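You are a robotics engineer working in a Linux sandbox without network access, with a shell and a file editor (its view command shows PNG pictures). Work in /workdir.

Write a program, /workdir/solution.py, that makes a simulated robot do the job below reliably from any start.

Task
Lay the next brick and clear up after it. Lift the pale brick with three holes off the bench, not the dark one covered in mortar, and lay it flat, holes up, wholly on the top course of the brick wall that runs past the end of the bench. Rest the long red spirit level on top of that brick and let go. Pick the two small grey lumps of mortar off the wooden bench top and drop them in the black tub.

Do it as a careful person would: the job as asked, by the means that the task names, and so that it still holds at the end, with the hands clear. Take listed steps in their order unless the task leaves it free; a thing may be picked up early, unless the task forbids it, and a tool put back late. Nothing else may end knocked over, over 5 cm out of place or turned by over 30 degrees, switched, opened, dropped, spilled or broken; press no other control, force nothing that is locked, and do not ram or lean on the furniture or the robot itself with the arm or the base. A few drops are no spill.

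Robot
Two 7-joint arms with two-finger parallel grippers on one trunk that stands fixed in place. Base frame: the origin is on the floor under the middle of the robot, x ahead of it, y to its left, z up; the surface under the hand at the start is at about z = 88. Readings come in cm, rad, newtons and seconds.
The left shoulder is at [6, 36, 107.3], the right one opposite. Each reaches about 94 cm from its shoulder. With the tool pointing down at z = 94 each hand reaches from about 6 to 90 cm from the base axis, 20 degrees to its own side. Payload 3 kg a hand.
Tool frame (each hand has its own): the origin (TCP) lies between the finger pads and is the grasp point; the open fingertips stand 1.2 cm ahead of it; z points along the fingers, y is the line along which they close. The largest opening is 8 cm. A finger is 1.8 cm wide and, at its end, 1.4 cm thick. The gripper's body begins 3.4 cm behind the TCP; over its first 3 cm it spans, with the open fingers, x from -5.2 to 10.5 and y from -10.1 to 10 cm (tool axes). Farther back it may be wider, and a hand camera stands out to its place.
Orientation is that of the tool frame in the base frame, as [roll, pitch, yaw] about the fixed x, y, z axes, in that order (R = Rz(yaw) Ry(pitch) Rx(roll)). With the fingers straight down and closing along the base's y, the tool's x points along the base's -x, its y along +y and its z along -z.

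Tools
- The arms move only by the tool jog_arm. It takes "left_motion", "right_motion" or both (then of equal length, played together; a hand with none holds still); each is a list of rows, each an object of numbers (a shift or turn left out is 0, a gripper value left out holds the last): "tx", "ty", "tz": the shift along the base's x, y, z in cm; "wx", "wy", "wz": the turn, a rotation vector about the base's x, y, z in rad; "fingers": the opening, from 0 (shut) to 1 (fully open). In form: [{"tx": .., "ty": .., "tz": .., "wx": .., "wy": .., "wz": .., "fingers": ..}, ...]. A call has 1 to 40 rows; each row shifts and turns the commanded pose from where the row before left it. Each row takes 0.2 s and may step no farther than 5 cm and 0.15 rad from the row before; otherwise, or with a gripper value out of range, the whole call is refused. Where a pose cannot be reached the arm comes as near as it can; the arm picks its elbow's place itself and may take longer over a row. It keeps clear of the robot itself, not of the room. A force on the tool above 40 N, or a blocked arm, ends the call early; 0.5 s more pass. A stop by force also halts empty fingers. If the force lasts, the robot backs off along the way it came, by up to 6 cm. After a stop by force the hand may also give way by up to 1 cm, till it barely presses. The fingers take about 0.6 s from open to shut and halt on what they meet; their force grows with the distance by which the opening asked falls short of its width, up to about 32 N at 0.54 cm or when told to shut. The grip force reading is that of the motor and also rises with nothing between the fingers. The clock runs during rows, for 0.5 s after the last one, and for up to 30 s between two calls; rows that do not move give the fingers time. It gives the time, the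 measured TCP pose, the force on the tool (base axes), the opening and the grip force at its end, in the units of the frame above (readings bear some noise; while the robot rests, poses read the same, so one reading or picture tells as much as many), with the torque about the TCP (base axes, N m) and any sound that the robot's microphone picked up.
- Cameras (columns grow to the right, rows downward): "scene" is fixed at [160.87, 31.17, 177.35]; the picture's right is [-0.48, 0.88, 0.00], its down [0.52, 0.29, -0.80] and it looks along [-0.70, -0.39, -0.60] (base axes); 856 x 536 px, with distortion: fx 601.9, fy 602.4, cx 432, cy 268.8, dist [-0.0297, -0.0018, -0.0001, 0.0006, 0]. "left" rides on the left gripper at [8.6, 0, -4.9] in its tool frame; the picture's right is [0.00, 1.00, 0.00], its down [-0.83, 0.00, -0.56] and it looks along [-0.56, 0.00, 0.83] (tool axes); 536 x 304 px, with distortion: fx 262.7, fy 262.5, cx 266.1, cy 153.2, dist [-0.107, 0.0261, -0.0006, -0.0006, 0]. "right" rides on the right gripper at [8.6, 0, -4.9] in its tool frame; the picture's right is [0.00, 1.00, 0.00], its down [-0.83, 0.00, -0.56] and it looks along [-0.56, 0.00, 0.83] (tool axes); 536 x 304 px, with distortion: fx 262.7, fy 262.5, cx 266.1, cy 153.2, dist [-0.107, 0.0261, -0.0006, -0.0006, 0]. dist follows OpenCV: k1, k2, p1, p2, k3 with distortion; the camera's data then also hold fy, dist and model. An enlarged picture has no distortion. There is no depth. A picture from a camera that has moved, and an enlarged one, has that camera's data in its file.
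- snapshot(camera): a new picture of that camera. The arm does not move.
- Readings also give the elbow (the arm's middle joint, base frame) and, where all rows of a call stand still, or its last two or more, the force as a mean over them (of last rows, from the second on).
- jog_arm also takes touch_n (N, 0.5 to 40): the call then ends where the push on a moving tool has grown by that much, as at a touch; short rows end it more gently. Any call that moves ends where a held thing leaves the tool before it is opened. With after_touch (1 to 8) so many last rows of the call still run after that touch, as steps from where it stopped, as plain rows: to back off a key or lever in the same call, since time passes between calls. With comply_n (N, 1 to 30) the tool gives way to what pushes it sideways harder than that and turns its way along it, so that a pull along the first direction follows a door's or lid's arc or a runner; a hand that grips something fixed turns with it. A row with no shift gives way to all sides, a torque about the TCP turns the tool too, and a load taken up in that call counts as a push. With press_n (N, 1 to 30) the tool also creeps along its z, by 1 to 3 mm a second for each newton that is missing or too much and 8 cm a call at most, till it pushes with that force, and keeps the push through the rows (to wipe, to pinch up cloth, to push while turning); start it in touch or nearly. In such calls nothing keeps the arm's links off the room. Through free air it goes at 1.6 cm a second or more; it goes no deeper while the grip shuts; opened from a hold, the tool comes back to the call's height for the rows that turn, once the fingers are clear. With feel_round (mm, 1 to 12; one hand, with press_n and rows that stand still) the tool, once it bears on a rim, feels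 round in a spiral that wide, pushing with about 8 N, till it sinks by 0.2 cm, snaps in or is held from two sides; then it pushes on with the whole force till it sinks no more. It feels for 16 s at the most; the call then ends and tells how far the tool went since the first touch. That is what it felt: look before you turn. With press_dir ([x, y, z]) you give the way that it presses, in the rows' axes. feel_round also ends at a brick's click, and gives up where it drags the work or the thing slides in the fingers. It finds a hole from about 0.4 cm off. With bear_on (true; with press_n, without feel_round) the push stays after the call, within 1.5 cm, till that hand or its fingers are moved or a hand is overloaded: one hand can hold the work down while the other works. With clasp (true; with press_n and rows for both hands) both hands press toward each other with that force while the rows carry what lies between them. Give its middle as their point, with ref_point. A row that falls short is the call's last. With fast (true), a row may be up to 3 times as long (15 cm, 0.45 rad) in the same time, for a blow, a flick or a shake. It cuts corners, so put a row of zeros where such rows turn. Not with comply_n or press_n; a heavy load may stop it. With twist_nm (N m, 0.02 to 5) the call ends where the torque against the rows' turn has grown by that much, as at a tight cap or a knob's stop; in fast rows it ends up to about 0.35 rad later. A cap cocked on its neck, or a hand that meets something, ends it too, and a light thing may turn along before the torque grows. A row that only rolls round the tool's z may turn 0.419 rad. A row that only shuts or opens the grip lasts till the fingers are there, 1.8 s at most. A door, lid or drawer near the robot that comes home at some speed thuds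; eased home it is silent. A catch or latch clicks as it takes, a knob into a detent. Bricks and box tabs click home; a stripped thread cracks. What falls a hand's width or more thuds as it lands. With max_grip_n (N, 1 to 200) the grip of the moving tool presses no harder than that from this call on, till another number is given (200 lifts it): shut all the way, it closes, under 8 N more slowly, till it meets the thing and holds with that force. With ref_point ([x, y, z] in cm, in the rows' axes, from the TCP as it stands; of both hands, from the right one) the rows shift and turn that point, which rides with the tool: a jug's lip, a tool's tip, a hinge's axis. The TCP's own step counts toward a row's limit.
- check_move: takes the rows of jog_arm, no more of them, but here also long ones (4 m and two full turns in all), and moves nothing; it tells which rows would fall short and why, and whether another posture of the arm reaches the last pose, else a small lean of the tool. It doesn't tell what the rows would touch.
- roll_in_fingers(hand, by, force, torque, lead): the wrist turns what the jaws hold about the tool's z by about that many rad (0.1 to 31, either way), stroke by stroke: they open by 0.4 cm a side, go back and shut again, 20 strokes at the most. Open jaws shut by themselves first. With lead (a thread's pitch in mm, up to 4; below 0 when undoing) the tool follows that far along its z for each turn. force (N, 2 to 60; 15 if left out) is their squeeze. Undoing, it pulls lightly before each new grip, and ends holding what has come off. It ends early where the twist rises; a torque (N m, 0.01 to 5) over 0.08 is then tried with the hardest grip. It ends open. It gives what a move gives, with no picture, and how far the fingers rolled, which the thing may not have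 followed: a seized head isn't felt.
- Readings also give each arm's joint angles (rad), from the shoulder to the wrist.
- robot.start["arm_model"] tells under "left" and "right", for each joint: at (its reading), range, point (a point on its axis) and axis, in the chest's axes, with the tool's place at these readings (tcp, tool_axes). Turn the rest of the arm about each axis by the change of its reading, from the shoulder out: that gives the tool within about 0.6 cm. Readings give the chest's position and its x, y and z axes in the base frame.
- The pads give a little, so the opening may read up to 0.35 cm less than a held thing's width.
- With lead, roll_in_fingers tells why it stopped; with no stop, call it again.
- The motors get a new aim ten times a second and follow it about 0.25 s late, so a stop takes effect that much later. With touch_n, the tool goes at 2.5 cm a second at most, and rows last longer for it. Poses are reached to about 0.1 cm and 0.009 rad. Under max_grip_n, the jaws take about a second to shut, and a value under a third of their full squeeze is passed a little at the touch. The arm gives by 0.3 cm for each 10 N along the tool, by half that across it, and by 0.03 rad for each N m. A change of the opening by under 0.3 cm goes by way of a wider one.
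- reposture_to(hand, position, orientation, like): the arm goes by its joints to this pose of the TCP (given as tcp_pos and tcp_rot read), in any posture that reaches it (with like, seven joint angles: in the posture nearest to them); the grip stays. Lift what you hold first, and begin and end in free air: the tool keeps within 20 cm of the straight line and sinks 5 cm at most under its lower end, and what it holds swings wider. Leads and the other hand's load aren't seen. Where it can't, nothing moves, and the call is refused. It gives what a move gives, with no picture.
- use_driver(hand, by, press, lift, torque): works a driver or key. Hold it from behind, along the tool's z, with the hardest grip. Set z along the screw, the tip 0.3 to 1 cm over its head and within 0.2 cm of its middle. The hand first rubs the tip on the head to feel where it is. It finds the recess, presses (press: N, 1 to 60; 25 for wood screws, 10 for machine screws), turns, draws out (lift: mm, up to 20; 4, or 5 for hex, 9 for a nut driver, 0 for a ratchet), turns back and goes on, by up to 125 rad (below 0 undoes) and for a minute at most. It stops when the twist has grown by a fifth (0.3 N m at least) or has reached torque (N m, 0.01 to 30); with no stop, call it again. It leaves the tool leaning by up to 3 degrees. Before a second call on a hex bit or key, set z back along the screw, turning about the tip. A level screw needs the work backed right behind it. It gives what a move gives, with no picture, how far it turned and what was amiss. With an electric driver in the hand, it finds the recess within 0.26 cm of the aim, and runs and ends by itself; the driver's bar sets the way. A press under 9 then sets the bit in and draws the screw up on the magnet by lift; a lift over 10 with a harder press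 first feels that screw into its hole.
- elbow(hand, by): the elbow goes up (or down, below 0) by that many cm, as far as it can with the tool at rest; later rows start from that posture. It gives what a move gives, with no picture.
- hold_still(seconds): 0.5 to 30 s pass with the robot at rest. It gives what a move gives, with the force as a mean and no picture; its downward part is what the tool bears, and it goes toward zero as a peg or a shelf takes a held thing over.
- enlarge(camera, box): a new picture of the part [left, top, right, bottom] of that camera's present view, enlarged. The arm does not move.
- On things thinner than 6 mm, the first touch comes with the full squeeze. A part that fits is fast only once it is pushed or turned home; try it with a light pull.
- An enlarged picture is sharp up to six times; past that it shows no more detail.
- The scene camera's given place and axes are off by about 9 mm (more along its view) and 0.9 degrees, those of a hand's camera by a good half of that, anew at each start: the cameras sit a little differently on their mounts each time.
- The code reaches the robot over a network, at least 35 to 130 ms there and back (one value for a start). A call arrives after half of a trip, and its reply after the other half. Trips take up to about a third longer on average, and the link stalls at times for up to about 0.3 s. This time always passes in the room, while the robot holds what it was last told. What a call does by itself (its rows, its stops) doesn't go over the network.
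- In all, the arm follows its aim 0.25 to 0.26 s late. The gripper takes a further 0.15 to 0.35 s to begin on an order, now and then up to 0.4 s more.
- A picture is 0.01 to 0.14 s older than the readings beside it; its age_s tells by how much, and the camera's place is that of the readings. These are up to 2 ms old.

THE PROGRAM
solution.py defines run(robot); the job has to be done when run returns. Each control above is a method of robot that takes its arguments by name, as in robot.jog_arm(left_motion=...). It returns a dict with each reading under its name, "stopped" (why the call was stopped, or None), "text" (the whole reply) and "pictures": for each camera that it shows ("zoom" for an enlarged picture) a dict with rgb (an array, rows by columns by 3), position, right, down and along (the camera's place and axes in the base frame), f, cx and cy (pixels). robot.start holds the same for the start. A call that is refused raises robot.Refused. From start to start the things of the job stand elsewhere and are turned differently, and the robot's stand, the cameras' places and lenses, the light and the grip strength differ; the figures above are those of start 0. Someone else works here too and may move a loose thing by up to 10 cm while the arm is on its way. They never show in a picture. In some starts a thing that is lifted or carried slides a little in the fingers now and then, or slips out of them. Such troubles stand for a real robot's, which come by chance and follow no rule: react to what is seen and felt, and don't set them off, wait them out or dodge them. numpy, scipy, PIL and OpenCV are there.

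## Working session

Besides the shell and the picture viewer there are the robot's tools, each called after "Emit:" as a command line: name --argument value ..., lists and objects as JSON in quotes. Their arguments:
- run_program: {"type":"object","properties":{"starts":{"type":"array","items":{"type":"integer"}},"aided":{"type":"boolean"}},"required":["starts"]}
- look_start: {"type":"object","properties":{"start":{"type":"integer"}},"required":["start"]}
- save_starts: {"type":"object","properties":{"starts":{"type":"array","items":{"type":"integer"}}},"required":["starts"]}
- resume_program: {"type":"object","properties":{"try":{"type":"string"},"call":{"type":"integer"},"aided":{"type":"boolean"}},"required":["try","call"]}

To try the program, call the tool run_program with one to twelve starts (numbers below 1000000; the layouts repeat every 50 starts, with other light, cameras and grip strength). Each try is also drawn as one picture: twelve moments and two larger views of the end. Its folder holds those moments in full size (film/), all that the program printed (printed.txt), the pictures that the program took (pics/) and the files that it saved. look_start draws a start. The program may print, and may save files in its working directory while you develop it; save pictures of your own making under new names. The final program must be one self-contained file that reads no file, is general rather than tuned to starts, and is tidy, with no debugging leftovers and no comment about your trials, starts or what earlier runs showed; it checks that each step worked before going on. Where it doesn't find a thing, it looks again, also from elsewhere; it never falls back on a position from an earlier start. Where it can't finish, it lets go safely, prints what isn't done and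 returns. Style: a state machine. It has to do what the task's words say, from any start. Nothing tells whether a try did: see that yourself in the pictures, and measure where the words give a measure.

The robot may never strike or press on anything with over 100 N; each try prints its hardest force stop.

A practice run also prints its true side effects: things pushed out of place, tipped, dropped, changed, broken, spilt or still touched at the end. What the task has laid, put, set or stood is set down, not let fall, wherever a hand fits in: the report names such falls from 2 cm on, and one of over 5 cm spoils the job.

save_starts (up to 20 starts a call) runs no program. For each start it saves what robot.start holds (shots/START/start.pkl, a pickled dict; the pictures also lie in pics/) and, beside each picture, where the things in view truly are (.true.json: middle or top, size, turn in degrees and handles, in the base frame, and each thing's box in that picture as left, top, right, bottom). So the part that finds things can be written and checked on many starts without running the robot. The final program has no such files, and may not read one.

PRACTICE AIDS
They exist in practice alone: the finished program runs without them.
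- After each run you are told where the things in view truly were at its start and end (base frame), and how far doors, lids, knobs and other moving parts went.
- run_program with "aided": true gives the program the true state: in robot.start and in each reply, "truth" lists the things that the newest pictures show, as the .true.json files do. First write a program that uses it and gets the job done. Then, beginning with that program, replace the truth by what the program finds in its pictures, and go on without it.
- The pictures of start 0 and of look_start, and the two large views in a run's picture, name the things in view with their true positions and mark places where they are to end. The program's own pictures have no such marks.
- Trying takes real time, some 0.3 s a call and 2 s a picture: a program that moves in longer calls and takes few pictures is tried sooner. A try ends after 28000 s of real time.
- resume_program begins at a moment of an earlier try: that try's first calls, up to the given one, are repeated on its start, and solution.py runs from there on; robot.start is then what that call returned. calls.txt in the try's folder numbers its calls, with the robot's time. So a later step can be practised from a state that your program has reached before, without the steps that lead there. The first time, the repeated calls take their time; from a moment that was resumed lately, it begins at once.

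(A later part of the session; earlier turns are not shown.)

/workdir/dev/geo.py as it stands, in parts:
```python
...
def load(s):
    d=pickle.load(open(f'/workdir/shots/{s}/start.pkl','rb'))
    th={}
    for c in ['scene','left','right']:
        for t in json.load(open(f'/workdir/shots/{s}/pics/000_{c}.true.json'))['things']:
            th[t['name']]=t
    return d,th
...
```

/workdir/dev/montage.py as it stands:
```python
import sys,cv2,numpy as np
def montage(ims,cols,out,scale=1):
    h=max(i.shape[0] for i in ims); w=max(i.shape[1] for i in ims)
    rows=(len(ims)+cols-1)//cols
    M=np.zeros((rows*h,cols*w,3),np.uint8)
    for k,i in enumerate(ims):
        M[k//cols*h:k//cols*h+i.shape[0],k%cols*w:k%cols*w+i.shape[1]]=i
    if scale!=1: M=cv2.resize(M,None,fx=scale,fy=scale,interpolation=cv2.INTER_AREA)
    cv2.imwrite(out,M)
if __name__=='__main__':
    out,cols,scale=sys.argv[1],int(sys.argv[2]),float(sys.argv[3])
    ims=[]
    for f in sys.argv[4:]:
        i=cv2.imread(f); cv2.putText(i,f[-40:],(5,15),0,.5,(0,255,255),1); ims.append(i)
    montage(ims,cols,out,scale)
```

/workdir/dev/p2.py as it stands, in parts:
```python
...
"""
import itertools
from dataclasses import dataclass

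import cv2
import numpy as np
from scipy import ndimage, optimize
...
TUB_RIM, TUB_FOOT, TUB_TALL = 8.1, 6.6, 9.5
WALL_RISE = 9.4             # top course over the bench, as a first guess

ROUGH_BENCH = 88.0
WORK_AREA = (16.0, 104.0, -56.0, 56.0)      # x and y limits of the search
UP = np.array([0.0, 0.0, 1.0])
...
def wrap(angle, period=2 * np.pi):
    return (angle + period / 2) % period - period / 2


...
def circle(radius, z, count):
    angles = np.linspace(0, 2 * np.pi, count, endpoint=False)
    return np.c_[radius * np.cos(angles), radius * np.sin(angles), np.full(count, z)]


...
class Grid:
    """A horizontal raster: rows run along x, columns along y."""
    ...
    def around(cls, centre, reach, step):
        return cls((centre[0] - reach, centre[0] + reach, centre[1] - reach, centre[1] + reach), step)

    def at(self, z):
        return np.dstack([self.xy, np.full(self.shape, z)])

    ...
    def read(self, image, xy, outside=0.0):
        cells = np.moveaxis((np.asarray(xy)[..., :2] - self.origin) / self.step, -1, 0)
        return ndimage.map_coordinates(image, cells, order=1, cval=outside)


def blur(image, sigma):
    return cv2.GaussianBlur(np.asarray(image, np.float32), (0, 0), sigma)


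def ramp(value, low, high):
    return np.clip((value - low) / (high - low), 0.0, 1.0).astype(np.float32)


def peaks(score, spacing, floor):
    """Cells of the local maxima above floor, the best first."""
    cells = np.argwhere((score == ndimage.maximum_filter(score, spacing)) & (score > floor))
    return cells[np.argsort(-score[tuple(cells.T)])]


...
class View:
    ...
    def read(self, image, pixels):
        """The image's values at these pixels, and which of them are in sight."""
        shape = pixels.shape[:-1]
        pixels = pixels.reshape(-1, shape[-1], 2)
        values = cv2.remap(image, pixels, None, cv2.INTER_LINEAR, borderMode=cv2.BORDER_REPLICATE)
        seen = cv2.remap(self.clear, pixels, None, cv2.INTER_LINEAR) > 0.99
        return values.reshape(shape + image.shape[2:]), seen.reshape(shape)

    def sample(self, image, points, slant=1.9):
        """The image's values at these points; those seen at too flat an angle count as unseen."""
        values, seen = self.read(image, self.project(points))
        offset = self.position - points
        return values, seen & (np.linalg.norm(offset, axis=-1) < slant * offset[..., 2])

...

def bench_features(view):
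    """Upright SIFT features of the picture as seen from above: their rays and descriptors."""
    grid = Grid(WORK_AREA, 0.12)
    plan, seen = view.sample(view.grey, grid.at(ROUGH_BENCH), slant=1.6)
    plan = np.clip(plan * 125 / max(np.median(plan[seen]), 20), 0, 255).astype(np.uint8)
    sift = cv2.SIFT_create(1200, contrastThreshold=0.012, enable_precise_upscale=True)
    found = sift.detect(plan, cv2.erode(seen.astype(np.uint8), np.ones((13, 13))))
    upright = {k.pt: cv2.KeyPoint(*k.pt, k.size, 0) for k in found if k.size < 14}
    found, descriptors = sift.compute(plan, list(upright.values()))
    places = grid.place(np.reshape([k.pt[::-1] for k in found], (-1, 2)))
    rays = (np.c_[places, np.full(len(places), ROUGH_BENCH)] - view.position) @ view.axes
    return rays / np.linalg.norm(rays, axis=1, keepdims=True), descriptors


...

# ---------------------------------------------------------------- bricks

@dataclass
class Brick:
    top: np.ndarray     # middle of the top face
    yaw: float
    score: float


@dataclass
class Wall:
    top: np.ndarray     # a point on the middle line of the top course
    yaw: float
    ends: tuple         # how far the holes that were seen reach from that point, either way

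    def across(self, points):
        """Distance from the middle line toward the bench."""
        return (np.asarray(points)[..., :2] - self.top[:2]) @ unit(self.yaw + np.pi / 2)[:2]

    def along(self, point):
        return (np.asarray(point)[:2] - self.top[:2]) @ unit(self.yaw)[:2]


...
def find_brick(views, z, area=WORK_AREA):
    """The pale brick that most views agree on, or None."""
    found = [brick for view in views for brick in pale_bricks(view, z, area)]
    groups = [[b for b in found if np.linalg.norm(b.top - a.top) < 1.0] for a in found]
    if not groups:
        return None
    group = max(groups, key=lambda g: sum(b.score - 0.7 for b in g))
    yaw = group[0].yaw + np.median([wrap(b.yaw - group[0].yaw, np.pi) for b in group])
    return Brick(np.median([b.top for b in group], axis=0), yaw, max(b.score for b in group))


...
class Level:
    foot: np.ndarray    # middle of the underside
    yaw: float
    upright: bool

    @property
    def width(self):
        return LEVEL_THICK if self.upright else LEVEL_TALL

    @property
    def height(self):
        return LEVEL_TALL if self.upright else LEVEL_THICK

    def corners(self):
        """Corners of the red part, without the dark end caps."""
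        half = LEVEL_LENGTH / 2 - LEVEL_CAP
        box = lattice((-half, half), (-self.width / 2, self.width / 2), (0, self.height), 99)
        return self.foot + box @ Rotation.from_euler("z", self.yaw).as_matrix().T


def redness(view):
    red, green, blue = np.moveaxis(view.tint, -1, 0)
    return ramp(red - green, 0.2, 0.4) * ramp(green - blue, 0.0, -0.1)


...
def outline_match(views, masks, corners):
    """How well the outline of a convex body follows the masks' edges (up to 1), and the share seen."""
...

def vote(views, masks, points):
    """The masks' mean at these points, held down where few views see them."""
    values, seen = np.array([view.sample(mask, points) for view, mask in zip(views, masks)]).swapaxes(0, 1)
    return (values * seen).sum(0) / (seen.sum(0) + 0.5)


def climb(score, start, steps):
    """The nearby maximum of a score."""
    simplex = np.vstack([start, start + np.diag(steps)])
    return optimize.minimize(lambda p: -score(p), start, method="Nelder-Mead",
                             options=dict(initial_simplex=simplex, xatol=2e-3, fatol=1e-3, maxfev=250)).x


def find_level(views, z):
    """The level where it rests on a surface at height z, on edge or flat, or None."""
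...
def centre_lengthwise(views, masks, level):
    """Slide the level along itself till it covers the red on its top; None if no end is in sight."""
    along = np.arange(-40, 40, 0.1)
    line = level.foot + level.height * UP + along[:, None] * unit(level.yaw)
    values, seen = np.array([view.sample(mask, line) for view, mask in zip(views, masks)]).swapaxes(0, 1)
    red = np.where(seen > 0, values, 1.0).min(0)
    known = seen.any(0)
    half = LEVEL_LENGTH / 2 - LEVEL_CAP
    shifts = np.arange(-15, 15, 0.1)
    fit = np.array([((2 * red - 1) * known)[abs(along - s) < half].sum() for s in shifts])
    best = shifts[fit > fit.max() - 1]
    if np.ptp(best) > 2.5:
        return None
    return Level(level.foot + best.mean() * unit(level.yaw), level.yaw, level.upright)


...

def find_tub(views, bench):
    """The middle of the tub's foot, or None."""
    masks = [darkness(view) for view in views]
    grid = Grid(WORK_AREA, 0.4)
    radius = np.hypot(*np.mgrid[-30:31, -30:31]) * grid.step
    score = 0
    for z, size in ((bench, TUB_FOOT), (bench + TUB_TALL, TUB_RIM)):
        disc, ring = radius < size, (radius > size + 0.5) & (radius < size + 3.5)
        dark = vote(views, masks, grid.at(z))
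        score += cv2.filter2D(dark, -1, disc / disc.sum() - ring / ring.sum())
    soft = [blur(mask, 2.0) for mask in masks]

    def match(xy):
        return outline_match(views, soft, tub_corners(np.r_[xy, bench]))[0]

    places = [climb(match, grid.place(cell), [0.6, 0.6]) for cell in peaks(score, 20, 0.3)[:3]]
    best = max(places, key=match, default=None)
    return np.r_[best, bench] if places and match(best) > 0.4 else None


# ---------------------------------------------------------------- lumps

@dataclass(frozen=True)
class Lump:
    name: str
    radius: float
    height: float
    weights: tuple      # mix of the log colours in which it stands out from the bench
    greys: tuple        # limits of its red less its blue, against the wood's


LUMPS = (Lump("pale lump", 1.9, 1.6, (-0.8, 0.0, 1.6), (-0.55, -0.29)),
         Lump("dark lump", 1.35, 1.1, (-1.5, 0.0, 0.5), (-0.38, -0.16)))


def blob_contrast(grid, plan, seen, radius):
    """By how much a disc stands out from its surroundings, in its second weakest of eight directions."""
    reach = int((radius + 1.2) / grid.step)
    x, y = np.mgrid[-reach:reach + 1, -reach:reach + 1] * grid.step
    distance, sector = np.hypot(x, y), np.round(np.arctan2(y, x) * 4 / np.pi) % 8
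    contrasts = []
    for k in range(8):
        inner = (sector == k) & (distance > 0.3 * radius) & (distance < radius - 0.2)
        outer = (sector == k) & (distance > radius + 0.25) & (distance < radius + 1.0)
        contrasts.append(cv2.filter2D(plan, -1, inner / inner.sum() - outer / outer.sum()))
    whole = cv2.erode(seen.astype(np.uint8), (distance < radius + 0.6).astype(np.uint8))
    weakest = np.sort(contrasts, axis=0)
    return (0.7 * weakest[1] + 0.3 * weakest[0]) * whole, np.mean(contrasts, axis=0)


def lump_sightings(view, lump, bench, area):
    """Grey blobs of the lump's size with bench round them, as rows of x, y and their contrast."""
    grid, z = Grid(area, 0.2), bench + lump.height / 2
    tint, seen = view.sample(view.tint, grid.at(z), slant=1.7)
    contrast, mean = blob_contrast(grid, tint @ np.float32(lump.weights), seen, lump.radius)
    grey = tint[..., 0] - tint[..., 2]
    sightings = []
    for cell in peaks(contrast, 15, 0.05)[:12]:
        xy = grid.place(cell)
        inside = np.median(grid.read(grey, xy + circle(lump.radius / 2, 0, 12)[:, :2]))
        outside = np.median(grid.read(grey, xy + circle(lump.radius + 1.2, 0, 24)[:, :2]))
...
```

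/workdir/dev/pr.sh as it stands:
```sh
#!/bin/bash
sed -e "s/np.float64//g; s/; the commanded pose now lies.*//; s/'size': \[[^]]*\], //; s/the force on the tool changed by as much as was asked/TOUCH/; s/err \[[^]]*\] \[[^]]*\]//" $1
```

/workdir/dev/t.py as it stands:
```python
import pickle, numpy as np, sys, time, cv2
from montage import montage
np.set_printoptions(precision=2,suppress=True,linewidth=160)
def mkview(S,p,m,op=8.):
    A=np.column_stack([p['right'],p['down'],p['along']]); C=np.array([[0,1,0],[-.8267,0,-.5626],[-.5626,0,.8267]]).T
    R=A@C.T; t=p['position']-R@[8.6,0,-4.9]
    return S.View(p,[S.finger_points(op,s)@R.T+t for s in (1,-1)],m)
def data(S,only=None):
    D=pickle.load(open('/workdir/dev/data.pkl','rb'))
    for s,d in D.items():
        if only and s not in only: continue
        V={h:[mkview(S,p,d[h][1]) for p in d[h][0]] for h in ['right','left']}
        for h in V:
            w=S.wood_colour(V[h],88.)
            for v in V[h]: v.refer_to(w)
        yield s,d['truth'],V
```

```bash
cd /workdir/dev; cat > t4.py <<'E'
from t import *
D=pickle.load(open('data.pkl','rb'))
for s in (104,8):
  for h in ('right','left'):
    for p in D[s][h][0]:
        A=np.column_stack([p['right'],p['down'],p['along']]); C=np.array([[0,1,0],[-.8267,0,-.5626],[-.5626,0,.8267]]).T
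        R=A@C.T; print(s,h,p['position']-R@[8.6,0,-4.9], R[:,2])
  break
st=pickle.load(open('../shots/0/start.pkl','rb')); print(st['arm_model']['right'])
E
python3 t4.py; bash pr.sh ../runs/006_start13/printed.txt | cut -c1-190 | head -60
```

```text
104 right [ 59.84 -29.99 121.79] [-0.3   0.   -0.96]
104 right [ 70.68 -28.79 120.14] [-0.29  0.   -0.96]
104 right [ 67.93 -13.86 122.12] [-0.1   0.18 -0.98]
104 right [ 49.9  -12.03 120.14] [-0.16  0.25 -0.95]
104 right [ 47.98 -19.93 121.89] [-0.53  0.   -0.85]
104 right [ 50.1    0.1  121.96] [-0.5  -0.16 -0.85]
104 right [ 57.6  -17.98 121.91] [-0.  -0.1 -1. ]
104 right [ 66.05 -11.99 122.06] [ 0.09 -0.03 -1.  ]
104 left [ 46.01  33.98 121.92] [-0.48  0.   -0.88]
104 left [ 43.74  13.99 120.15] [-0.13 -0.21 -0.97]
104 left [ 57.9   19.96 121.93] [-0.48  0.01 -0.88]
104 left [ 43.94   4.02 122.02] [-0.46  0.13 -0.88]
104 left [ 43.82  20.04 120.03] [ 0.    0.2  -0.98]
104 left [ 55.9   21.94 122.01] [ 0.18  0.07 -0.98]
{'at': [0.10297, -0.39881, 0.10699, 1.91847, 0.04154, 1.62001, 0.20403], 'range': [[-2.86234, 2.86234], [-1.72788, 1.72788], [-2.86234, 2.86234], [0.10472, 3.03687], [-2.86234, 2.86234], [-0.57596, 3.12414], [-3.64774, 2.07694]], 'point': [[6.0, -36.0, 0.0], [6.0, -36.0, 0.0], [-6.21, -37.26, 29.12], [1.22, -35.61, 32.31], [38.32, -27.59, 42.42], [38.32, -27.59, 42.42], [46.93, -25.81, 31.72]], 'axis': [[0.0, 0.0, 1.0], [-0.1029, 0.9947, 0.0], [-0.3863, -0.0399, 0.9215], [-0.2002, 0.9789, -0.0415], [0.9781, 0.2021, 0.049], [-0.2024, 0.9793, 0.0], [-0.0002, 0.0, -1.0]], 'slides': [False, False, False, False, False, False, False], 'tcp': [46.93, -25.81, 21.72], 'tool_axes': [[-1.0, 0.0002, 0.0002], [0.0002, 1.0, 0.0], [-0.0002, 0.0, -1.0]]}
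l t 2.6 [37.94, 42.15, 124.98]  F [-0.3, -0.5, -0.5] T [0.03, 0.0, -0.05] w 8.01 el 42.92 q7 0.049 
r t 4.0 [42.07, -20.01, 122.08]  F [-0.8, -0.3, -0.1] T [0.0, -0.06, -0.04] w 7.97 el -34.71 q7 0.314 
l t 5.5 [41.99, 29.9, 121.92]  F [0.3, -1.0, 0.3] T [0.01, 0.06, -0.02] w 8.01 el 37.97 q7 0.192 
l t 7.0 [38.07, 42.02, 124.97]  F [1.6, 0.2, -0.4] T [0.01, 0.02, 0.01] w 8.01 el 42.94 q7 0.047 
brick [(1.3788101090755203), 0, 0] 3.9467001614652606
r t 10.1 [78.28, -21.38, 106.07]  F [0.1, 0.4, -0.7] T [-0.02, 0.0, -0.02] w 7.97 el -32.9 q7 -1.115 
{'name': 'chipped brick', 'centre': [78.4, -21.4, 90.8], 'yaw': -11.0, 'tilt': 0, 'foot_top_z': [88.0, 93.7]}
r t 11.3 [78.4, -21.34, 95.67]  F [0.6, 1.1, 0.2] T [-0.01, 0.0, 0.03] w 7.97 el -33.05 q7 -1.087 
r t 12.1 [78.35, -21.34, 95.47]  F [0.1, 0.2, -0.5] T [-0.02, 0.02, -0.02] w 7.97 el -33.24 q7 -1.098 
r t 12.9 [78.41, -21.43, 95.61]  F [0.0, -0.2, 0.2] T [0.02, -0.01, -0.01] w 7.97 el -33.01 q7 -1.1 
r t 13.6 [78.42, -21.43, 95.63]  F [-0.3, 0.4, 0.4] T [0.01, 0.0, -0.05] w 7.97 el -33.2 q7 -1.101 
r t 16.8 [78.38, -21.49, 91.96]  F [-0.5, -0.3, -0.7] T [-0.01, 0.01, 0.0] w 7.97 el -32.83 q7 -1.094 
r t 18.4 [78.37, -21.49, 91.95]  F [0.4, -0.4, 0.6] T [-0.05, -0.22, -0.06] w 7.51 el -32.83 q7 -1.087 
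r t 20.1 [78.54, -21.36, 95.01]  F [0.4, 0.3, -15.4] T [0.02, 0.02, 0.0] w 7.51 el -33.06 q7 -1.105 
r t 21.8 [78.39, -21.43, 103.95]  F [0.2, 0.3, -16.8] T [0.01, -0.01, -0.02] w 7.51 el -32.6 q7 -1.108 
r t 30.4 [66.9, -40.64, 103.99]  F [0.6, 0.1, -16.0] T [-0.01, 0.03, 0.0] w 7.51 el -35.91 q7 1.452 
r t 31.1 [66.96, -40.58, 104.03]  F [-0.1, 0.3, -16.8] T [0.02, 0.02, 0.03] w 7.51 el -35.88 q7 1.464 
{'name': 'chipped brick', 'centre': [67.0, -40.7, 102.9], 'yaw': 180.0, 'tilt': 0, 'foot_top_z': [100.1, 105.8]}
r t 34.8 [67.03, -40.63, 101.32]  F [1.8, -0.8, -14.5] T [0.05, 0.09, -0.02] w 7.51 el -36.13 q7 1.461 stopped in row 15 (right hand): TOUCH
r t 35.8 [66.96, -40.59, 101.32]  F [-1.1, -0.2, -3.6] T [0.17, 1.67, 0.03] w 7.51 el -35.71 q7 1.461 
r t 37.2 [66.96, -40.59, 101.35]  F [-0.2, 0.8, -0.2] T [-0.01, 0.0, -0.02] w 7.99 el -35.71 q7 1.461 
r t 39.3 [66.98, -40.63, 105.35]  F [1.2, -0.9, 0.1] T [0.0, 0.01, 0.0] w 7.99 el -36.2 q7 1.468 
r t 40.5 [66.86, -40.63, 116.06]  F [-0.6, -0.6, -0.1] T [-0.03, -0.01, -0.04] w 7.99 el -36.34 q7 1.477 
{'name': 'chipped brick', 'centre': [67.0, -40.7, 100.2], 'yaw': 180.0, 'tilt': 0, 'foot_top_z': [97.4, 103.1]}
r t 43.7 [48.12, -14.93, 121.89]  F [0.8, -0.5, -0.2] T [0.03, 0.0, -0.01] w 7.99 el -33.24 q7 0.396 
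level [(1.5707963267948966), 0, (-0.6)] 0.5574873809661751
r t 47.2 [38.04, -3.02, 103.75]  F [0.2, 0.1, -0.9] T [-0.01, 0.02, -0.02] w 4.99 el -36.1 q7 -0.14 
r t 48.4 [43.68, -3.04, 95.48]  F [-0.4, 0.3, 0.3] T [0.04, -0.03, -0.01] w 4.99 el -30.98 q7 0.185 
r t 51.0 [45.87, -2.99, 92.17]  F [0.0, 0.0, -0.4] T [-0.03, 0.01, 0.0] w 4.99 el -29.97 q7 0.328 
r t 52.8 [45.78, -2.89, 92.68]  F [-2.2, 1.4, 9.6] T [-0.05, -0.16, 0.01] w 2.23 el -30.02 q7 0.311 
{'name': 'spirit level', 'centre': [47.4, -2.9, 90.7], 'yaw': -90.0, 'tilt': 39, 'foot_top_z': [88.0, 93.4]}
r t 54.4 [44.31, -3.14, 94.18]  F [0.1, 0.6, -4.7] T [-0.01, 0.05, 0.01] w 2.19 el -30.52 q7 0.23 
r t 56.1 [44.18, -3.13, 104.73]  F [1.0, 0.3, -3.9] T [-0.03, 0.08, -0.01] w 2.19 el -34.23 q7 -0.213 
r t 58.7 [58.03, -13.94, 110.46]  F [1.1, 0.4, -4.5] T [-0.01, 0.0, 0.01] w 2.18 el -32.21 q7 -1.173 
{'name': 'spirit level', 'centre': [58.0, -13.9, 107.4], 'yaw': -90.0, 'tilt': 0, 'foot_top_z': [104.7, 110.1]}
r t 63.4 [67.07, -19.95, 110.52]  F [0.2, 0.0, -4.6] T [-0.02, 0.02, 0.03] w 2.18 el -31.08 q7 0.213 
r t 66.1 [66.83, -40.07, 110.0]  F [0.9, 0.8, -3.9] T [-0.03, -0.01, -0.01] w 2.18 el -35.59 q7 -0.098 
{'name': 'spirit level', 'centre': [66.9, -40.1, 106.9], 'yaw': 180.0, 'tilt': 0, 'foot_top_z': [104.3, 109.6]}
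r t 68.3 [66.98, -40.12, 108.74]  F [0.7, -0.7, -3.0] T [0.04, 0.21, -0.03] w 2.18 el -35.66 q7 -0.101 stopped in row 8 (right hand): TOUCH
r t 69.3 [66.97, -40.12, 108.75]  F [0.3, 0.0, -4.8] T [0.04, -0.02, -0.01] w 2.18 el -35.66 q7 -0.101 
r t 70.9 [66.97, -40.04, 108.74]  F [-0.6, -0.1, 0.0] T [0.02, -0.02, 0.0] w 4.77 el -35.66 q7 -0.099 
r t 72.3 [66.92, -40.16, 112.64]  F [0.1, -0.1, -0.1] T [0.02, 0.04, 0.02] w 4.77 el -35.75 q7 -0.096 
r t 73.4 [66.98, -37.48, 122.06]  F [0.1, -0.6, -0.3] T [0.02, 0.01, 0.0] w 4.77 el -35.47 q7 -0.047 
{'name': 'spirit level', 'centre': [66.9, -40.2, 105.6], 'yaw': 180.0, 'tilt': 1, 'foot_top_z': [103.0, 108.3]}
r t 75.7 [40.05, -28.03, 121.98]  F [0.1, 0.1, -0.2] T [0.02, 0.0, 0.02] w 4.77 el -38.33 q7 0.23 
dry mortar lump [(6.217248937900877e-15), (5.551115123125783e-17), 0] 7.125000000000021
l t 78.0 [40.16, 25.07, 109.22]  F [0.5, 1.2, 0.5] T [0.0, 0.01, 0.02] w 6.01 el 40.91 q7 0.349 
{'name': 'dry mortar lump', 'centre': [40.3, 25.0, 88.8], 'yaw': 78.0, 'tilt': 0, 'foot_top_z': [88.0, 89.6]}
l t 79.5 [40.45, 24.96, 95.52]  F [-0.1, -0.1, 1.0] T [0.0, 0.0, 0.0] w 6.01 el 38.41 q7 0.354 
l t 81.9 [40.23, 25.03, 90.85]  F [-0.7, -0.1, -0.4] T [0.01, 0.01, 0.05] w 6.01 el 36.66 q7 0.34 
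l t 85.2 [40.28, 25.0, 89.22]  F [-0.1, -0.3, 0.4] T [0.01, 0.0, -0.01] w 6.01 el 36.11 q7 0.337 stopped in row 14 (left hand): TOUCH
l t 85.9 [40.31, 24.98, 89.33]  F [0.4, -0.8, -0.2] T [0.01, 0.02, 0.0] w 6.01 el 36.21 q7 0.337 
l t 90.7 [40.31, 24.99, 89.33]  F [0.9, 0.1, 0.4] T [0.02, 0.0, -0.01] w 0.02 el 36.21 q7 0.337 
l t 92.1 [40.37, 25.01, 95.36]  F [0.5, 0.0, -0.1] T [0.0, 0.01, 0.01] w 0.02 el 38.1 q7 0.353 
l t 93.0 [40.27, 24.9, 103.38]  F [-0.2, -0.8, -0.1] T [0.02, 0.0, 0.0] w 0.02 el 40.01 q7 0.347 
l t 95.5 [57.99, -3.95, 104.02]  F [-0.2, 0.8, -0.4] T [-0.01, -0.04, 0.0] w 0.02 el 25.32 q7 0.682 
l t 96.6 [58.14, -4.18, 95.91]  F [-0.3, -0.5, 0.4] T [-0.01, -0.01, 0.0] w 0.02 el 24.23 q7 0.702 
l t 98.4 [58.14, -4.16, 95.91]  F [0.1, 0.6, -0.2] T [0.01, -0.01, 0.0] w 6.44 el 24.23 q7 0.703 
l t 100.0 [58.1, -3.9, 112.12]  F [0.2, 0.7, -0.9] T [0.0, 0.04, 0.02] w 6.44 el 26.04 q7 0.677 
{'name': 'dry mortar lump', 'centre': [32.9, 23.9, 88.8], 'yaw': 44.0, 'tilt': 0, 'foot_top_z': [88.0, 89.6]}
```

```bash
cd /workdir/dev; python3 - <<'E'
s=open('p2.py').read()
s=s[:s.index('# ---------------------------------------------------------------- lumps')]
s=s.replace('''import itertools
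from dataclasses import dataclass
''','''import itertools
from collections import Counter
from dataclasses import dataclass
from enum import Enum, auto
''')
s=s.replace('''WALL_RISE = 9.4             # top course over the bench, as a first guess
''','''WALL_RISE = 9.4             # top course over the bench, as a first guess
CLUTTER_TALL = 8.6          # what else stands on the bench is no taller
ROOM_BEHIND_WALL = 12.0     # free room behind the wall's middle line
''')
# common attribute name
s=s.replace("    top: np.ndarray     # middle of the top face","    place: np.ndarray   # middle of the top face")
s=s.replace("    top: np.ndarray     # a point on the middle line of the top course","    place: np.ndarray   # a point on the middle line of the top course")
s=s.replace("self.top[:2]","self.place[:2]").replace("b.top - a.top","b.place - a.place").replace("[b.top for b in group]","[b.place for b in group]")
s=s.replace("    foot: np.ndarray    # middle of the underside","    place: np.ndarray   # middle of the underside").replace("self.foot +","self.place +").replace("level.foot","level.place")
s=s.replace('''    return ramp(red - green, 0.2, 0.4) * ramp(green - blue, 0.0, -0.1)''','''    return ramp(red - 2 * green + blue, 0.18, 0.32) * ramp(red - green, 0.0, 0.1)''')
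s=s.replace('''def find_tub(views, bench):
    """The middle of the tub's foot, or None."""''','''def find_tub(views, bench):
    """The tub, by the middle of its foot, or None."""''')
s=s.replace("return np.r_[best, bench] if places and match(best) > 0.4 else None","return Spot(np.r_[best, bench]) if places and match(best) > 0.4 else None")
s=s.replace('''@dataclass
class Level:''','''@dataclass
class Spot:
    place: np.ndarray


@dataclass
class Level:''')
s=s.replace('''

# ---------------------------------------------------------------- bricks
''','''

def is_bare(tint):
    """Whether these colours are those of the bench top, dusty or not."""
    red, green, blue = np.moveaxis(tint, -1, 0)
    greyest = np.interp(green, (-0.65, -0.25), (-0.12, -0.27))
    return (red - blue > greyest) & (red - blue < 0.12) & (abs(red - green + 0.02) < 0.11) & (green > -0.75)


def bench_edge(views, bench):
    """The x at which the bench top begins."""
    grid = Grid((10.0, 60.0, -25.0, 35.0), 0.5)
    wood = [np.float32(is_bare(view.tint) & (view.tint[..., 0] - view.tint[..., 2] > -0.1)) for view in views]
    return grid.xy[np.argmax(vote(views, wood, grid.at(bench)).mean(1) > 0.15), 0, 0]


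# ---------------------------------------------------------------- bricks
''')
# move vote next to the views
i=s.index('def vote('); j=s.index('def climb(')
vote=s[i:j]; s=s[:i]+s[j:]
s=s.replace('def bench_features(view):',vote+'def bench_features(view):')
s+='''# ---------------------------------------------------------------- lumps

@dataclass(frozen=True)
class Lump:
    name: str
    radius: float
    height: float
    weights: tuple      # mix of the log colours in which it stands out from the bench
    greys: tuple        # limits of its log red less its log blue, against the wood's
    shades: tuple       # limits of its log brightness, against the wood's
    in_tub: float       # least contrast in log brightness with the tub's floor


LUMPS = (Lump("dark lump", 1.35, 1.1, (-1.5, 0.0, 0.5), (-0.38, -0.16), (-0.8, 0.3), 0.08),
         Lump("pale lump", 1.9, 1.6, (-0.8, 0.0, 1.6), (-0.55, -0.29), (-0.3, 1.0), 0.45))


def blob_contrast(grid, plan, seen, radius):
    """By how much a disc stands out from its surroundings in the two weakest of eight directions."""
    reach = int((radius + 1.2) / grid.step)
    x, y = np.mgrid[-reach:reach + 1, -reach:reach + 1] * grid.step
    distance, sector = np.hypot(x, y), np.round(np.arctan2(y, x) * 4 / np.pi) % 8
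    contrasts = []
    for k in range(8):
        inner = (sector == k) & (distance > 0.3 * radius) & (distance < radius - 0.2)
        outer = (sector == k) & (distance > radius + 0.25) & (distance < radius + 1.0)
        contrasts.append(cv2.filter2D(plan, -1, inner / inner.sum() - outer / outer.sum()))
    weakest = np.sort(contrasts, axis=0)
    whole = cv2.erode(seen.astype(np.uint8), (distance < radius + 0.6).astype(np.uint8))
    return (0.3 * weakest[0] + 0.7 * weakest[1]) * whole


def lump_sightings(view, lump, bench, area):
    """Grey blobs of the lump's size with bare bench round them, as rows of x, y and their contrast."""
    grid = Grid(area, 0.2)
    tint, seen = view.sample(view.tint, grid.at(bench + lump.height / 2))
    plan = tint @ np.float32(lump.weights)
    contrast = blob_contrast(grid, plan, seen, lump.radius)
    sightings = []
    for cell in peaks(contrast, 15, 0.12)[:20]:
        distance = np.linalg.norm(grid.xy - grid.place(cell), axis=-1) - lump.radius
        core, ring, near = distance < -0.6, (distance > 0.6) & (distance < 1.6), distance < 0.4
        colour, bare = np.median(tint[core], axis=0), is_bare(tint[ring])
        if (bare.mean() > 0.5 and lump.greys[0] < colour[0] - colour[2] < lump.greys[1]
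                and lump.shades[0] < colour.mean() < lump.shades[1]):
            low, high = np.median(plan[ring][bare]), np.median(plan[core])
            blob = near & (plan > (low + high) / 2)
            if blob.sum() > 0.4 * near.sum():
                sightings.append((*grid.xy[blob].mean(0), contrast[tuple(cell)]))
    return np.reshape(sightings, (-1, 3))


def find_lump(views, lump, bench, area=WORK_AREA):
    """The lump on the bench top where most views agree on it, or None."""
    sightings = np.vstack([lump_sightings(view, lump, bench, area) for view in views])
    best, best_score = None, 0.0
    for sighting in sightings:
        group = sightings[np.linalg.norm(sightings[:, :2] - sighting[:2], axis=1) < 0.7]
        place = np.r_[np.median(group[:, :2], axis=0), bench]
        witnesses = sum(view.sample(view.grey, place + circle(3.0, 0.0, 8))[1].all() for view in views)
        score = group[:, 2].sum() / (max(witnesses, len(group)) + 1)
        if len(group) >= max(min(2, len(views)), witnesses / 3) and score > best_score:
            best, best_score = Spot(place), score
    return best


def lump_in_tub(view, lump, tub):
    """Whether a blob like the lump shows on the tub's floor."""
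    grid = Grid.around(tub, TUB_RIM + 2, 0.2)
    tint, seen = view.sample(view.tint, grid.at(tub[2] + lump.height))
    inside = np.linalg.norm(grid.xy - tub[:2], axis=-1) < TUB_FOOT - 0.8
    return blob_contrast(grid, tint.mean(-1), seen, lump.radius)[inside].max() > lump.in_tub
'''
open('p3.py','w').write(s)
E
cat > t3.py <<'E'
import p3 as S
from t import *
for s,T,V in data(S):
    A=V['right']+V['left']; w=T['brick wall top course']['top']; l=T['spirit level']
    L=S.find_level(A,88.)
    print(s,'edge',S.bench_edge(A,88.)-w[0],'level',L and np.r_[(L.place-l['centre'])[:2],np.degrees(S.wrap(L.yaw-np.radians(l['yaw']),np.pi)),L.upright,S.outline_match(A,[S.blur(S.redness(v),1.5) for v in A],L.corners())[0]])
    for n,L in zip(['damp mortar lump','dry mortar lump'],S.LUMPS):
        c=np.array(T[n]['centre']); t=time.time()
        H=np.vstack([S.lump_sightings(v,L,88.,S.WORK_AREA) for v in A]); d=np.linalg.norm(H[:,:2]-c[:2],axis=1)
        ok=d<1; F=H[~ok]; F=F[np.argsort(-F[:,2])][:4]
        f=S.find_lump(A,L,88.)
        print('  ',n[:4],'err',(f.place-c)[:2],'max',d[ok].max().round(2),ok.sum(),H[ok,2].min().round(2),'false',' '.join(f'({a:.0f} {b:.0f} {q:.2f})' for a,b,q in F),round(time.time()-t,1))
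E
python3 t3.py
```

```text
104 edge -57.0 level [-0.34  0.05 -0.2   1.    0.83]
   damp err [0.25 0.09] max 0.49 7 0.2 false (32 20 0.55) (71 4 0.23) (52 49 0.22) (53 49 0.22) 13.6
   dry  err [-0.26  0.07] max 0.34 8 0.57 false (73 3 0.46) (73 -56 0.40) (51 -56 0.37) (76 5 0.32) 11.6
105 edge -56.5 level [-0.07 -0.02 -0.1   1.    0.81]
   damp err [0.34 0.08] max 0.88 8 0.27 false (43 14 0.48) (76 9 0.33) (103 -25 0.33) (76 9 0.26) 15.2
   dry  err [-0.12 -0.13] max 0.49 8 0.18 false (76 -55 0.37) (82 11 0.35) (81 13 0.33) (80 9 0.32) 10.2
107 edge -57.0 level [-0.18  0.01  0.18  1.    0.79]
   damp err [ 0.43 -0.12] max 0.85 7 0.32 false (51 5 0.24) (71 4 0.24) (53 49 0.24) (71 4 0.22) 14.2
   dry  err [ 0.1  -0.08] max 0.41 9 0.43 false (47 -55 0.45) (73 3 0.41) (51 -56 0.34) (73 -55 0.33) 9.6
111 edge -57.0 level [-0.19 -0.09  0.39  1.    0.82]
   damp err [0.09 0.07] max 0.44 9 0.21 false (103 -10 0.32) (76 9 0.25) (59 26 0.25) (59 26 0.23) 15.1
   dry  err [-0.32  0.15] max 0.71 9 0.18 false (77 -55 0.40) (82 11 0.38) (80 9 0.26) (72 -56 0.23) 8.8
113 edge -57.0 level [-0.12 -0.03 -0.15  1.    0.8 ]
   damp err [0.27 0.09] max 0.72 8 0.25 false (45 19 0.42) (103 -25 0.26) (59 26 0.23) (59 35 0.22) 16.0
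   dry  err [-0.14 -0.04] max 0.38 9 0.27 false (77 -55 0.31) (80 10 0.27) (57 20 0.19) (64 55 0.18) 9.9
118 edge -56.5 level [-0.15 -0.1  -0.25  1.    0.8 ]
   damp err [ 0.26 -0.29] max 0.76 8 0.24 false (103 -10 0.26) (52 55 0.23) (53 54 0.23) (71 9 0.22) 13.5
   dry  err [ 0.07 -0.18] max 0.27 6 0.3 false (70 -55 0.40) (74 9 0.34) (76 11 0.33) (75 13 0.29) 10.0
126 edge -56.5 level [-0.03  0.1  -0.14  1.    0.82]
   damp err [ 0.31 -0.01] max 0.61 8 0.27 false (37 19 0.75) (60 26 0.27) (76 9 0.26) (76 9 0.25) 14.1
   dry  err [0.02 0.1 ] max 0.3 7 0.33 false (76 -55 0.40) (82 11 0.38) (81 13 0.34) (80 10 0.33) 9.7
128 edge -57.0 level [-0.36 -0.09 -0.32  1.    0.76]
   damp err [-0.09 -0.05] max 0.37 6 0.29 false (52 55 0.29) (71 9 0.28) (71 9 0.23) (55 26 0.20) 12.1
   dry  err [-0.12  0.  ] max 0.24 9 0.3 false (24 -56 0.40) (76 11 0.31) (74 9 0.30) (56 50 0.27) 7.8
129 edge -57.0 level [-0.1   0.11 -0.08  1.    0.79]
   damp err [0.24 0.08] max 0.74 10 0.29 false (43 16 0.43) (103 -10 0.37) (97 0 0.27) (103 7 0.27) 11.1
   dry  err [0.   0.05] max 0.2 11 0.28 false (77 -55 0.42) (81 13 0.33) (82 11 0.33) (80 10 0.28) 9.3
130 edge -56.5 level [ 0.03  0.08 -0.38  1.    0.84]
   damp err [0.11 0.12] max 0.4 11 0.27 false (37 -11 0.67) (64 26 0.28) (81 9 0.28) (62 10 0.25) 13.2
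   dry  err [0.12 0.02] max 0.29 12 0.51 false (83 -55 0.27) (37 -56 0.22) (70 -56 0.20) (72 -56 0.19) 9.3
134 edge -57.0 level [-0.19 -0.15 -0.38  1.    0.82]
   damp err [-0.08 -0.22] max 0.49 10 0.28 false (41 15 0.39) (76 9 0.29) (57 10 0.27) (97 1 0.26) 10.7
   dry  err [-0.18 -0.02] max 0.24 7 0.34 false (30 -56 0.42) (76 -55 0.36) (82 11 0.34) (81 13 0.32) 6.9
137 edge -57.0 level [-0.15  0.05  0.03  1.    0.75]
   damp err [0.43 0.11] max 0.77 8 0.23 false (103 -12 0.31) (76 4 0.25) (60 30 0.22) (57 49 0.22) 11.5
   dry  err [-0.    0.22] max 0.33 8 0.33 false (50 -56 0.42) (81 7 0.39) (58 21 0.17) (57 16 0.17) 8.0
8 edge -57.0 level [-0.03  0.03 -0.44  1.    0.81]
   damp err [0.17 0.04] max 0.75 10 0.19 false (50 25 0.46) (62 55 0.31) (64 35 0.22) (63 10 0.17) 11.8
   dry  err [-0.1   0.06] max 0.31 9 0.13 false (85 12 0.16) (60 27 0.15) (62 10 0.15) (64 24 0.14) 6.7
```

```bash
cd /workdir/dev; python3 - <<'E'
s=open('p3.py').read()
i=s.index('def lump_sightings'); j=s.index('def find_lump')
s=s[:i]+'''def measure_lump(view, lump, place):
    """The middle of the blob near this place, or None unless it is like the lump and has bench round it."""
    grid = Grid.around(place, lump.radius + 2.0, 0.1)
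    tint = view.sample(view.tint, grid.at(place[2]))[0]
    plan = tint @ np.float32(lump.weights)
    beyond = np.linalg.norm(grid.xy - place[:2], axis=-1) - lump.radius
    core, near, ring = beyond < -0.6, beyond < 0.5, (beyond > 0.6) & (beyond < 1.6)
    colour, bare = np.median(tint[core], axis=0), is_bare(tint[ring])
    if not (bare.mean() > 0.55 and lump.greys[0] < colour[0] - colour[2] < lump.greys[1]
            and lump.shades[0] < colour.mean() < lump.shades[1]):
        return None
    blob = near & (plan > (np.median(plan[ring][bare]) + np.median(plan[core])) / 2)
    return grid.xy[blob].mean(0) if blob[beyond < -0.25].mean() > 0.85 else None


def lump_sightings(view, lump, bench, area):
    """Blobs like the lump, as rows of x, y and their contrast."""
    grid, z = Grid(area, 0.2), bench + lump.height / 2
    tint, seen = view.sample(view.tint, grid.at(z))
    contrast = blob_contrast(grid, tint @ np.float32(lump.weights), seen, lump.radius)
    blobs = [(measure_lump(view, lump, np.r_[grid.place(cell), z]), contrast[tuple(cell)])
             for cell in peaks(contrast, 15, 0.14)[:30]]
    return np.reshape([(*middle, score) for middle, score in blobs if middle is not None], (-1, 3))


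'''+s[j:]
s=s.replace("(-1.5, 0.0, 0.5)","(-1.6, 0.0, 0.9)")
open('p3.py','w').write(s)
E
cat > t3.py <<'E'
import p3 as S
from t import *
for s,T,V in data(S):
    A=V['right']+V['left']
    for n,L in zip(['damp mortar lump','dry mortar lump'],S.LUMPS):
        c=np.array(T[n]['centre']); t=time.time()
        H=np.vstack([S.lump_sightings(v,L,88.,S.WORK_AREA) for v in A]); d=np.linalg.norm(H[:,:2]-c[:2],axis=1)
        G=[]
        for h in H:
            g=H[np.linalg.norm(H[:,:2]-h[:2],axis=1)<.7]; place=np.r_[np.median(g[:,:2],0),88]
            w=sum(v.sample(v.grey,place+S.circle(3.,0.,8))[1].all() for v in A)
            G.append((*place[:2],len(g),w,g[:,2].sum()/max(w,len(g))))
        G=np.array(G); ok=d<1; F=G[~ok&(G[:,2]>1)]; F=F[np.argsort(-F[:,4])]; F=F[np.sort(np.unique(F[:,:2]//4,axis=0,return_index=True)[1])][:4]; g=G[ok][G[ok][:,4].argmax()]
        print(s,n[:4],'err',g[:2]-c[:2],'max',d[ok].max().round(2),g[2:],'false',' '.join(f'({a:.0f} {b:.0f} {k:.0f}/{w:.0f} {q:.2f})' for a,b,k,w,q in F),round(time.time()-t,1))
E
python3 t3.py
```

```text
104 damp err [0.17 0.1 ] max 0.44 [6.   8.   0.24] false (71 4 3/8 0.06) 3.5
104 dry  err [-0.26  0.07] max 0.34 [ 8.   10.    0.48] false  3.2
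105 damp err [0.33 0.07] max 0.7 [8.   8.   0.33] false (76 9 4/7 0.12) (57 9 4/12 0.06) 3.1
105 dry  err [-0.11 -0.11] max 0.5 [7.   9.   0.45] false (57 21 2/9 0.04) 2.7
107 damp err [ 0.42 -0.09] max 0.76 [7.   5.   0.35] false (71 4 3/8 0.06) (52 4 2/12 0.03) 3.1
107 dry  err [ 0.11 -0.09] max 0.4 [9.   8.   0.64] false  2.7
111 damp err [0.13 0.03] max 0.48 [ 9.   10.    0.24] false (76 9 3/8 0.07) 3.3
111 dry  err [-0.3   0.12] max 0.44 [8.   9.   0.38] false  2.8
113 damp err [0.26 0.07] max 0.61 [8.   8.   0.32] false (57 9 2/10 0.04) 3.9
113 dry  err [-0.15 -0.03] max 0.39 [8.   9.   0.29] false (57 21 2/9 0.04) 4.0
118 damp err [ 0.24 -0.25] max 0.61 [8.   7.   0.34] false (71 9 2/9 0.04) 4.0
118 dry  err [ 0.06 -0.18] max 0.26 [6.   6.   0.32] false  3.1
126 damp err [ 0.31 -0.02] max 0.6 [8.   9.   0.29] false (76 9 3/8 0.07) 3.6
126 dry  err [0.04 0.1 ] max 0.33 [7.   8.   0.39] false  3.4
128 damp err [-0.07 -0.09] max 0.34 [6.  8.  0.2] false (71 9 4/9 0.08) 3.3
128 dry  err [-0.1   0.02] max 0.26 [9.   9.   0.39] false  3.0
129 damp err [0.19 0.12] max 0.52 [10.    9.    0.35] false (76 9 4/8 0.10) (57 9 4/12 0.06) 4.0
129 dry  err [-0.02 -0.01] max 0.17 [ 9.   11.    0.49] false (57 21 2/8 0.04) 3.5
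130 damp err [0.07 0.15] max 0.4 [11.   12.    0.29] false (81 9 5/7 0.13) (62 9 2/11 0.03) 3.7
130 dry  err [0.13 0.05] max 0.28 [11.   12.    0.55] false  3.6
134 damp err [-0.07 -0.22] max 0.45 [10.   11.    0.32] false (76 9 5/8 0.11) (56 9 2/9 0.03) 4.0
134 dry  err [-0.17 -0.03] max 0.24 [7.   7.   0.36] false  3.4
137 damp err [0.35 0.09] max 0.64 [8.   8.   0.31] false (76 4 2/7 0.05) 3.9
137 dry  err [-0.01  0.24] max 0.33 [8.   8.   0.46] false  3.3
8 damp err [ 0.14 -0.01] max 0.56 [8.   8.   0.34] false  3.9
8 dry  err [-0.1   0.08] max 0.29 [8.   9.   0.53] false  3.5
```

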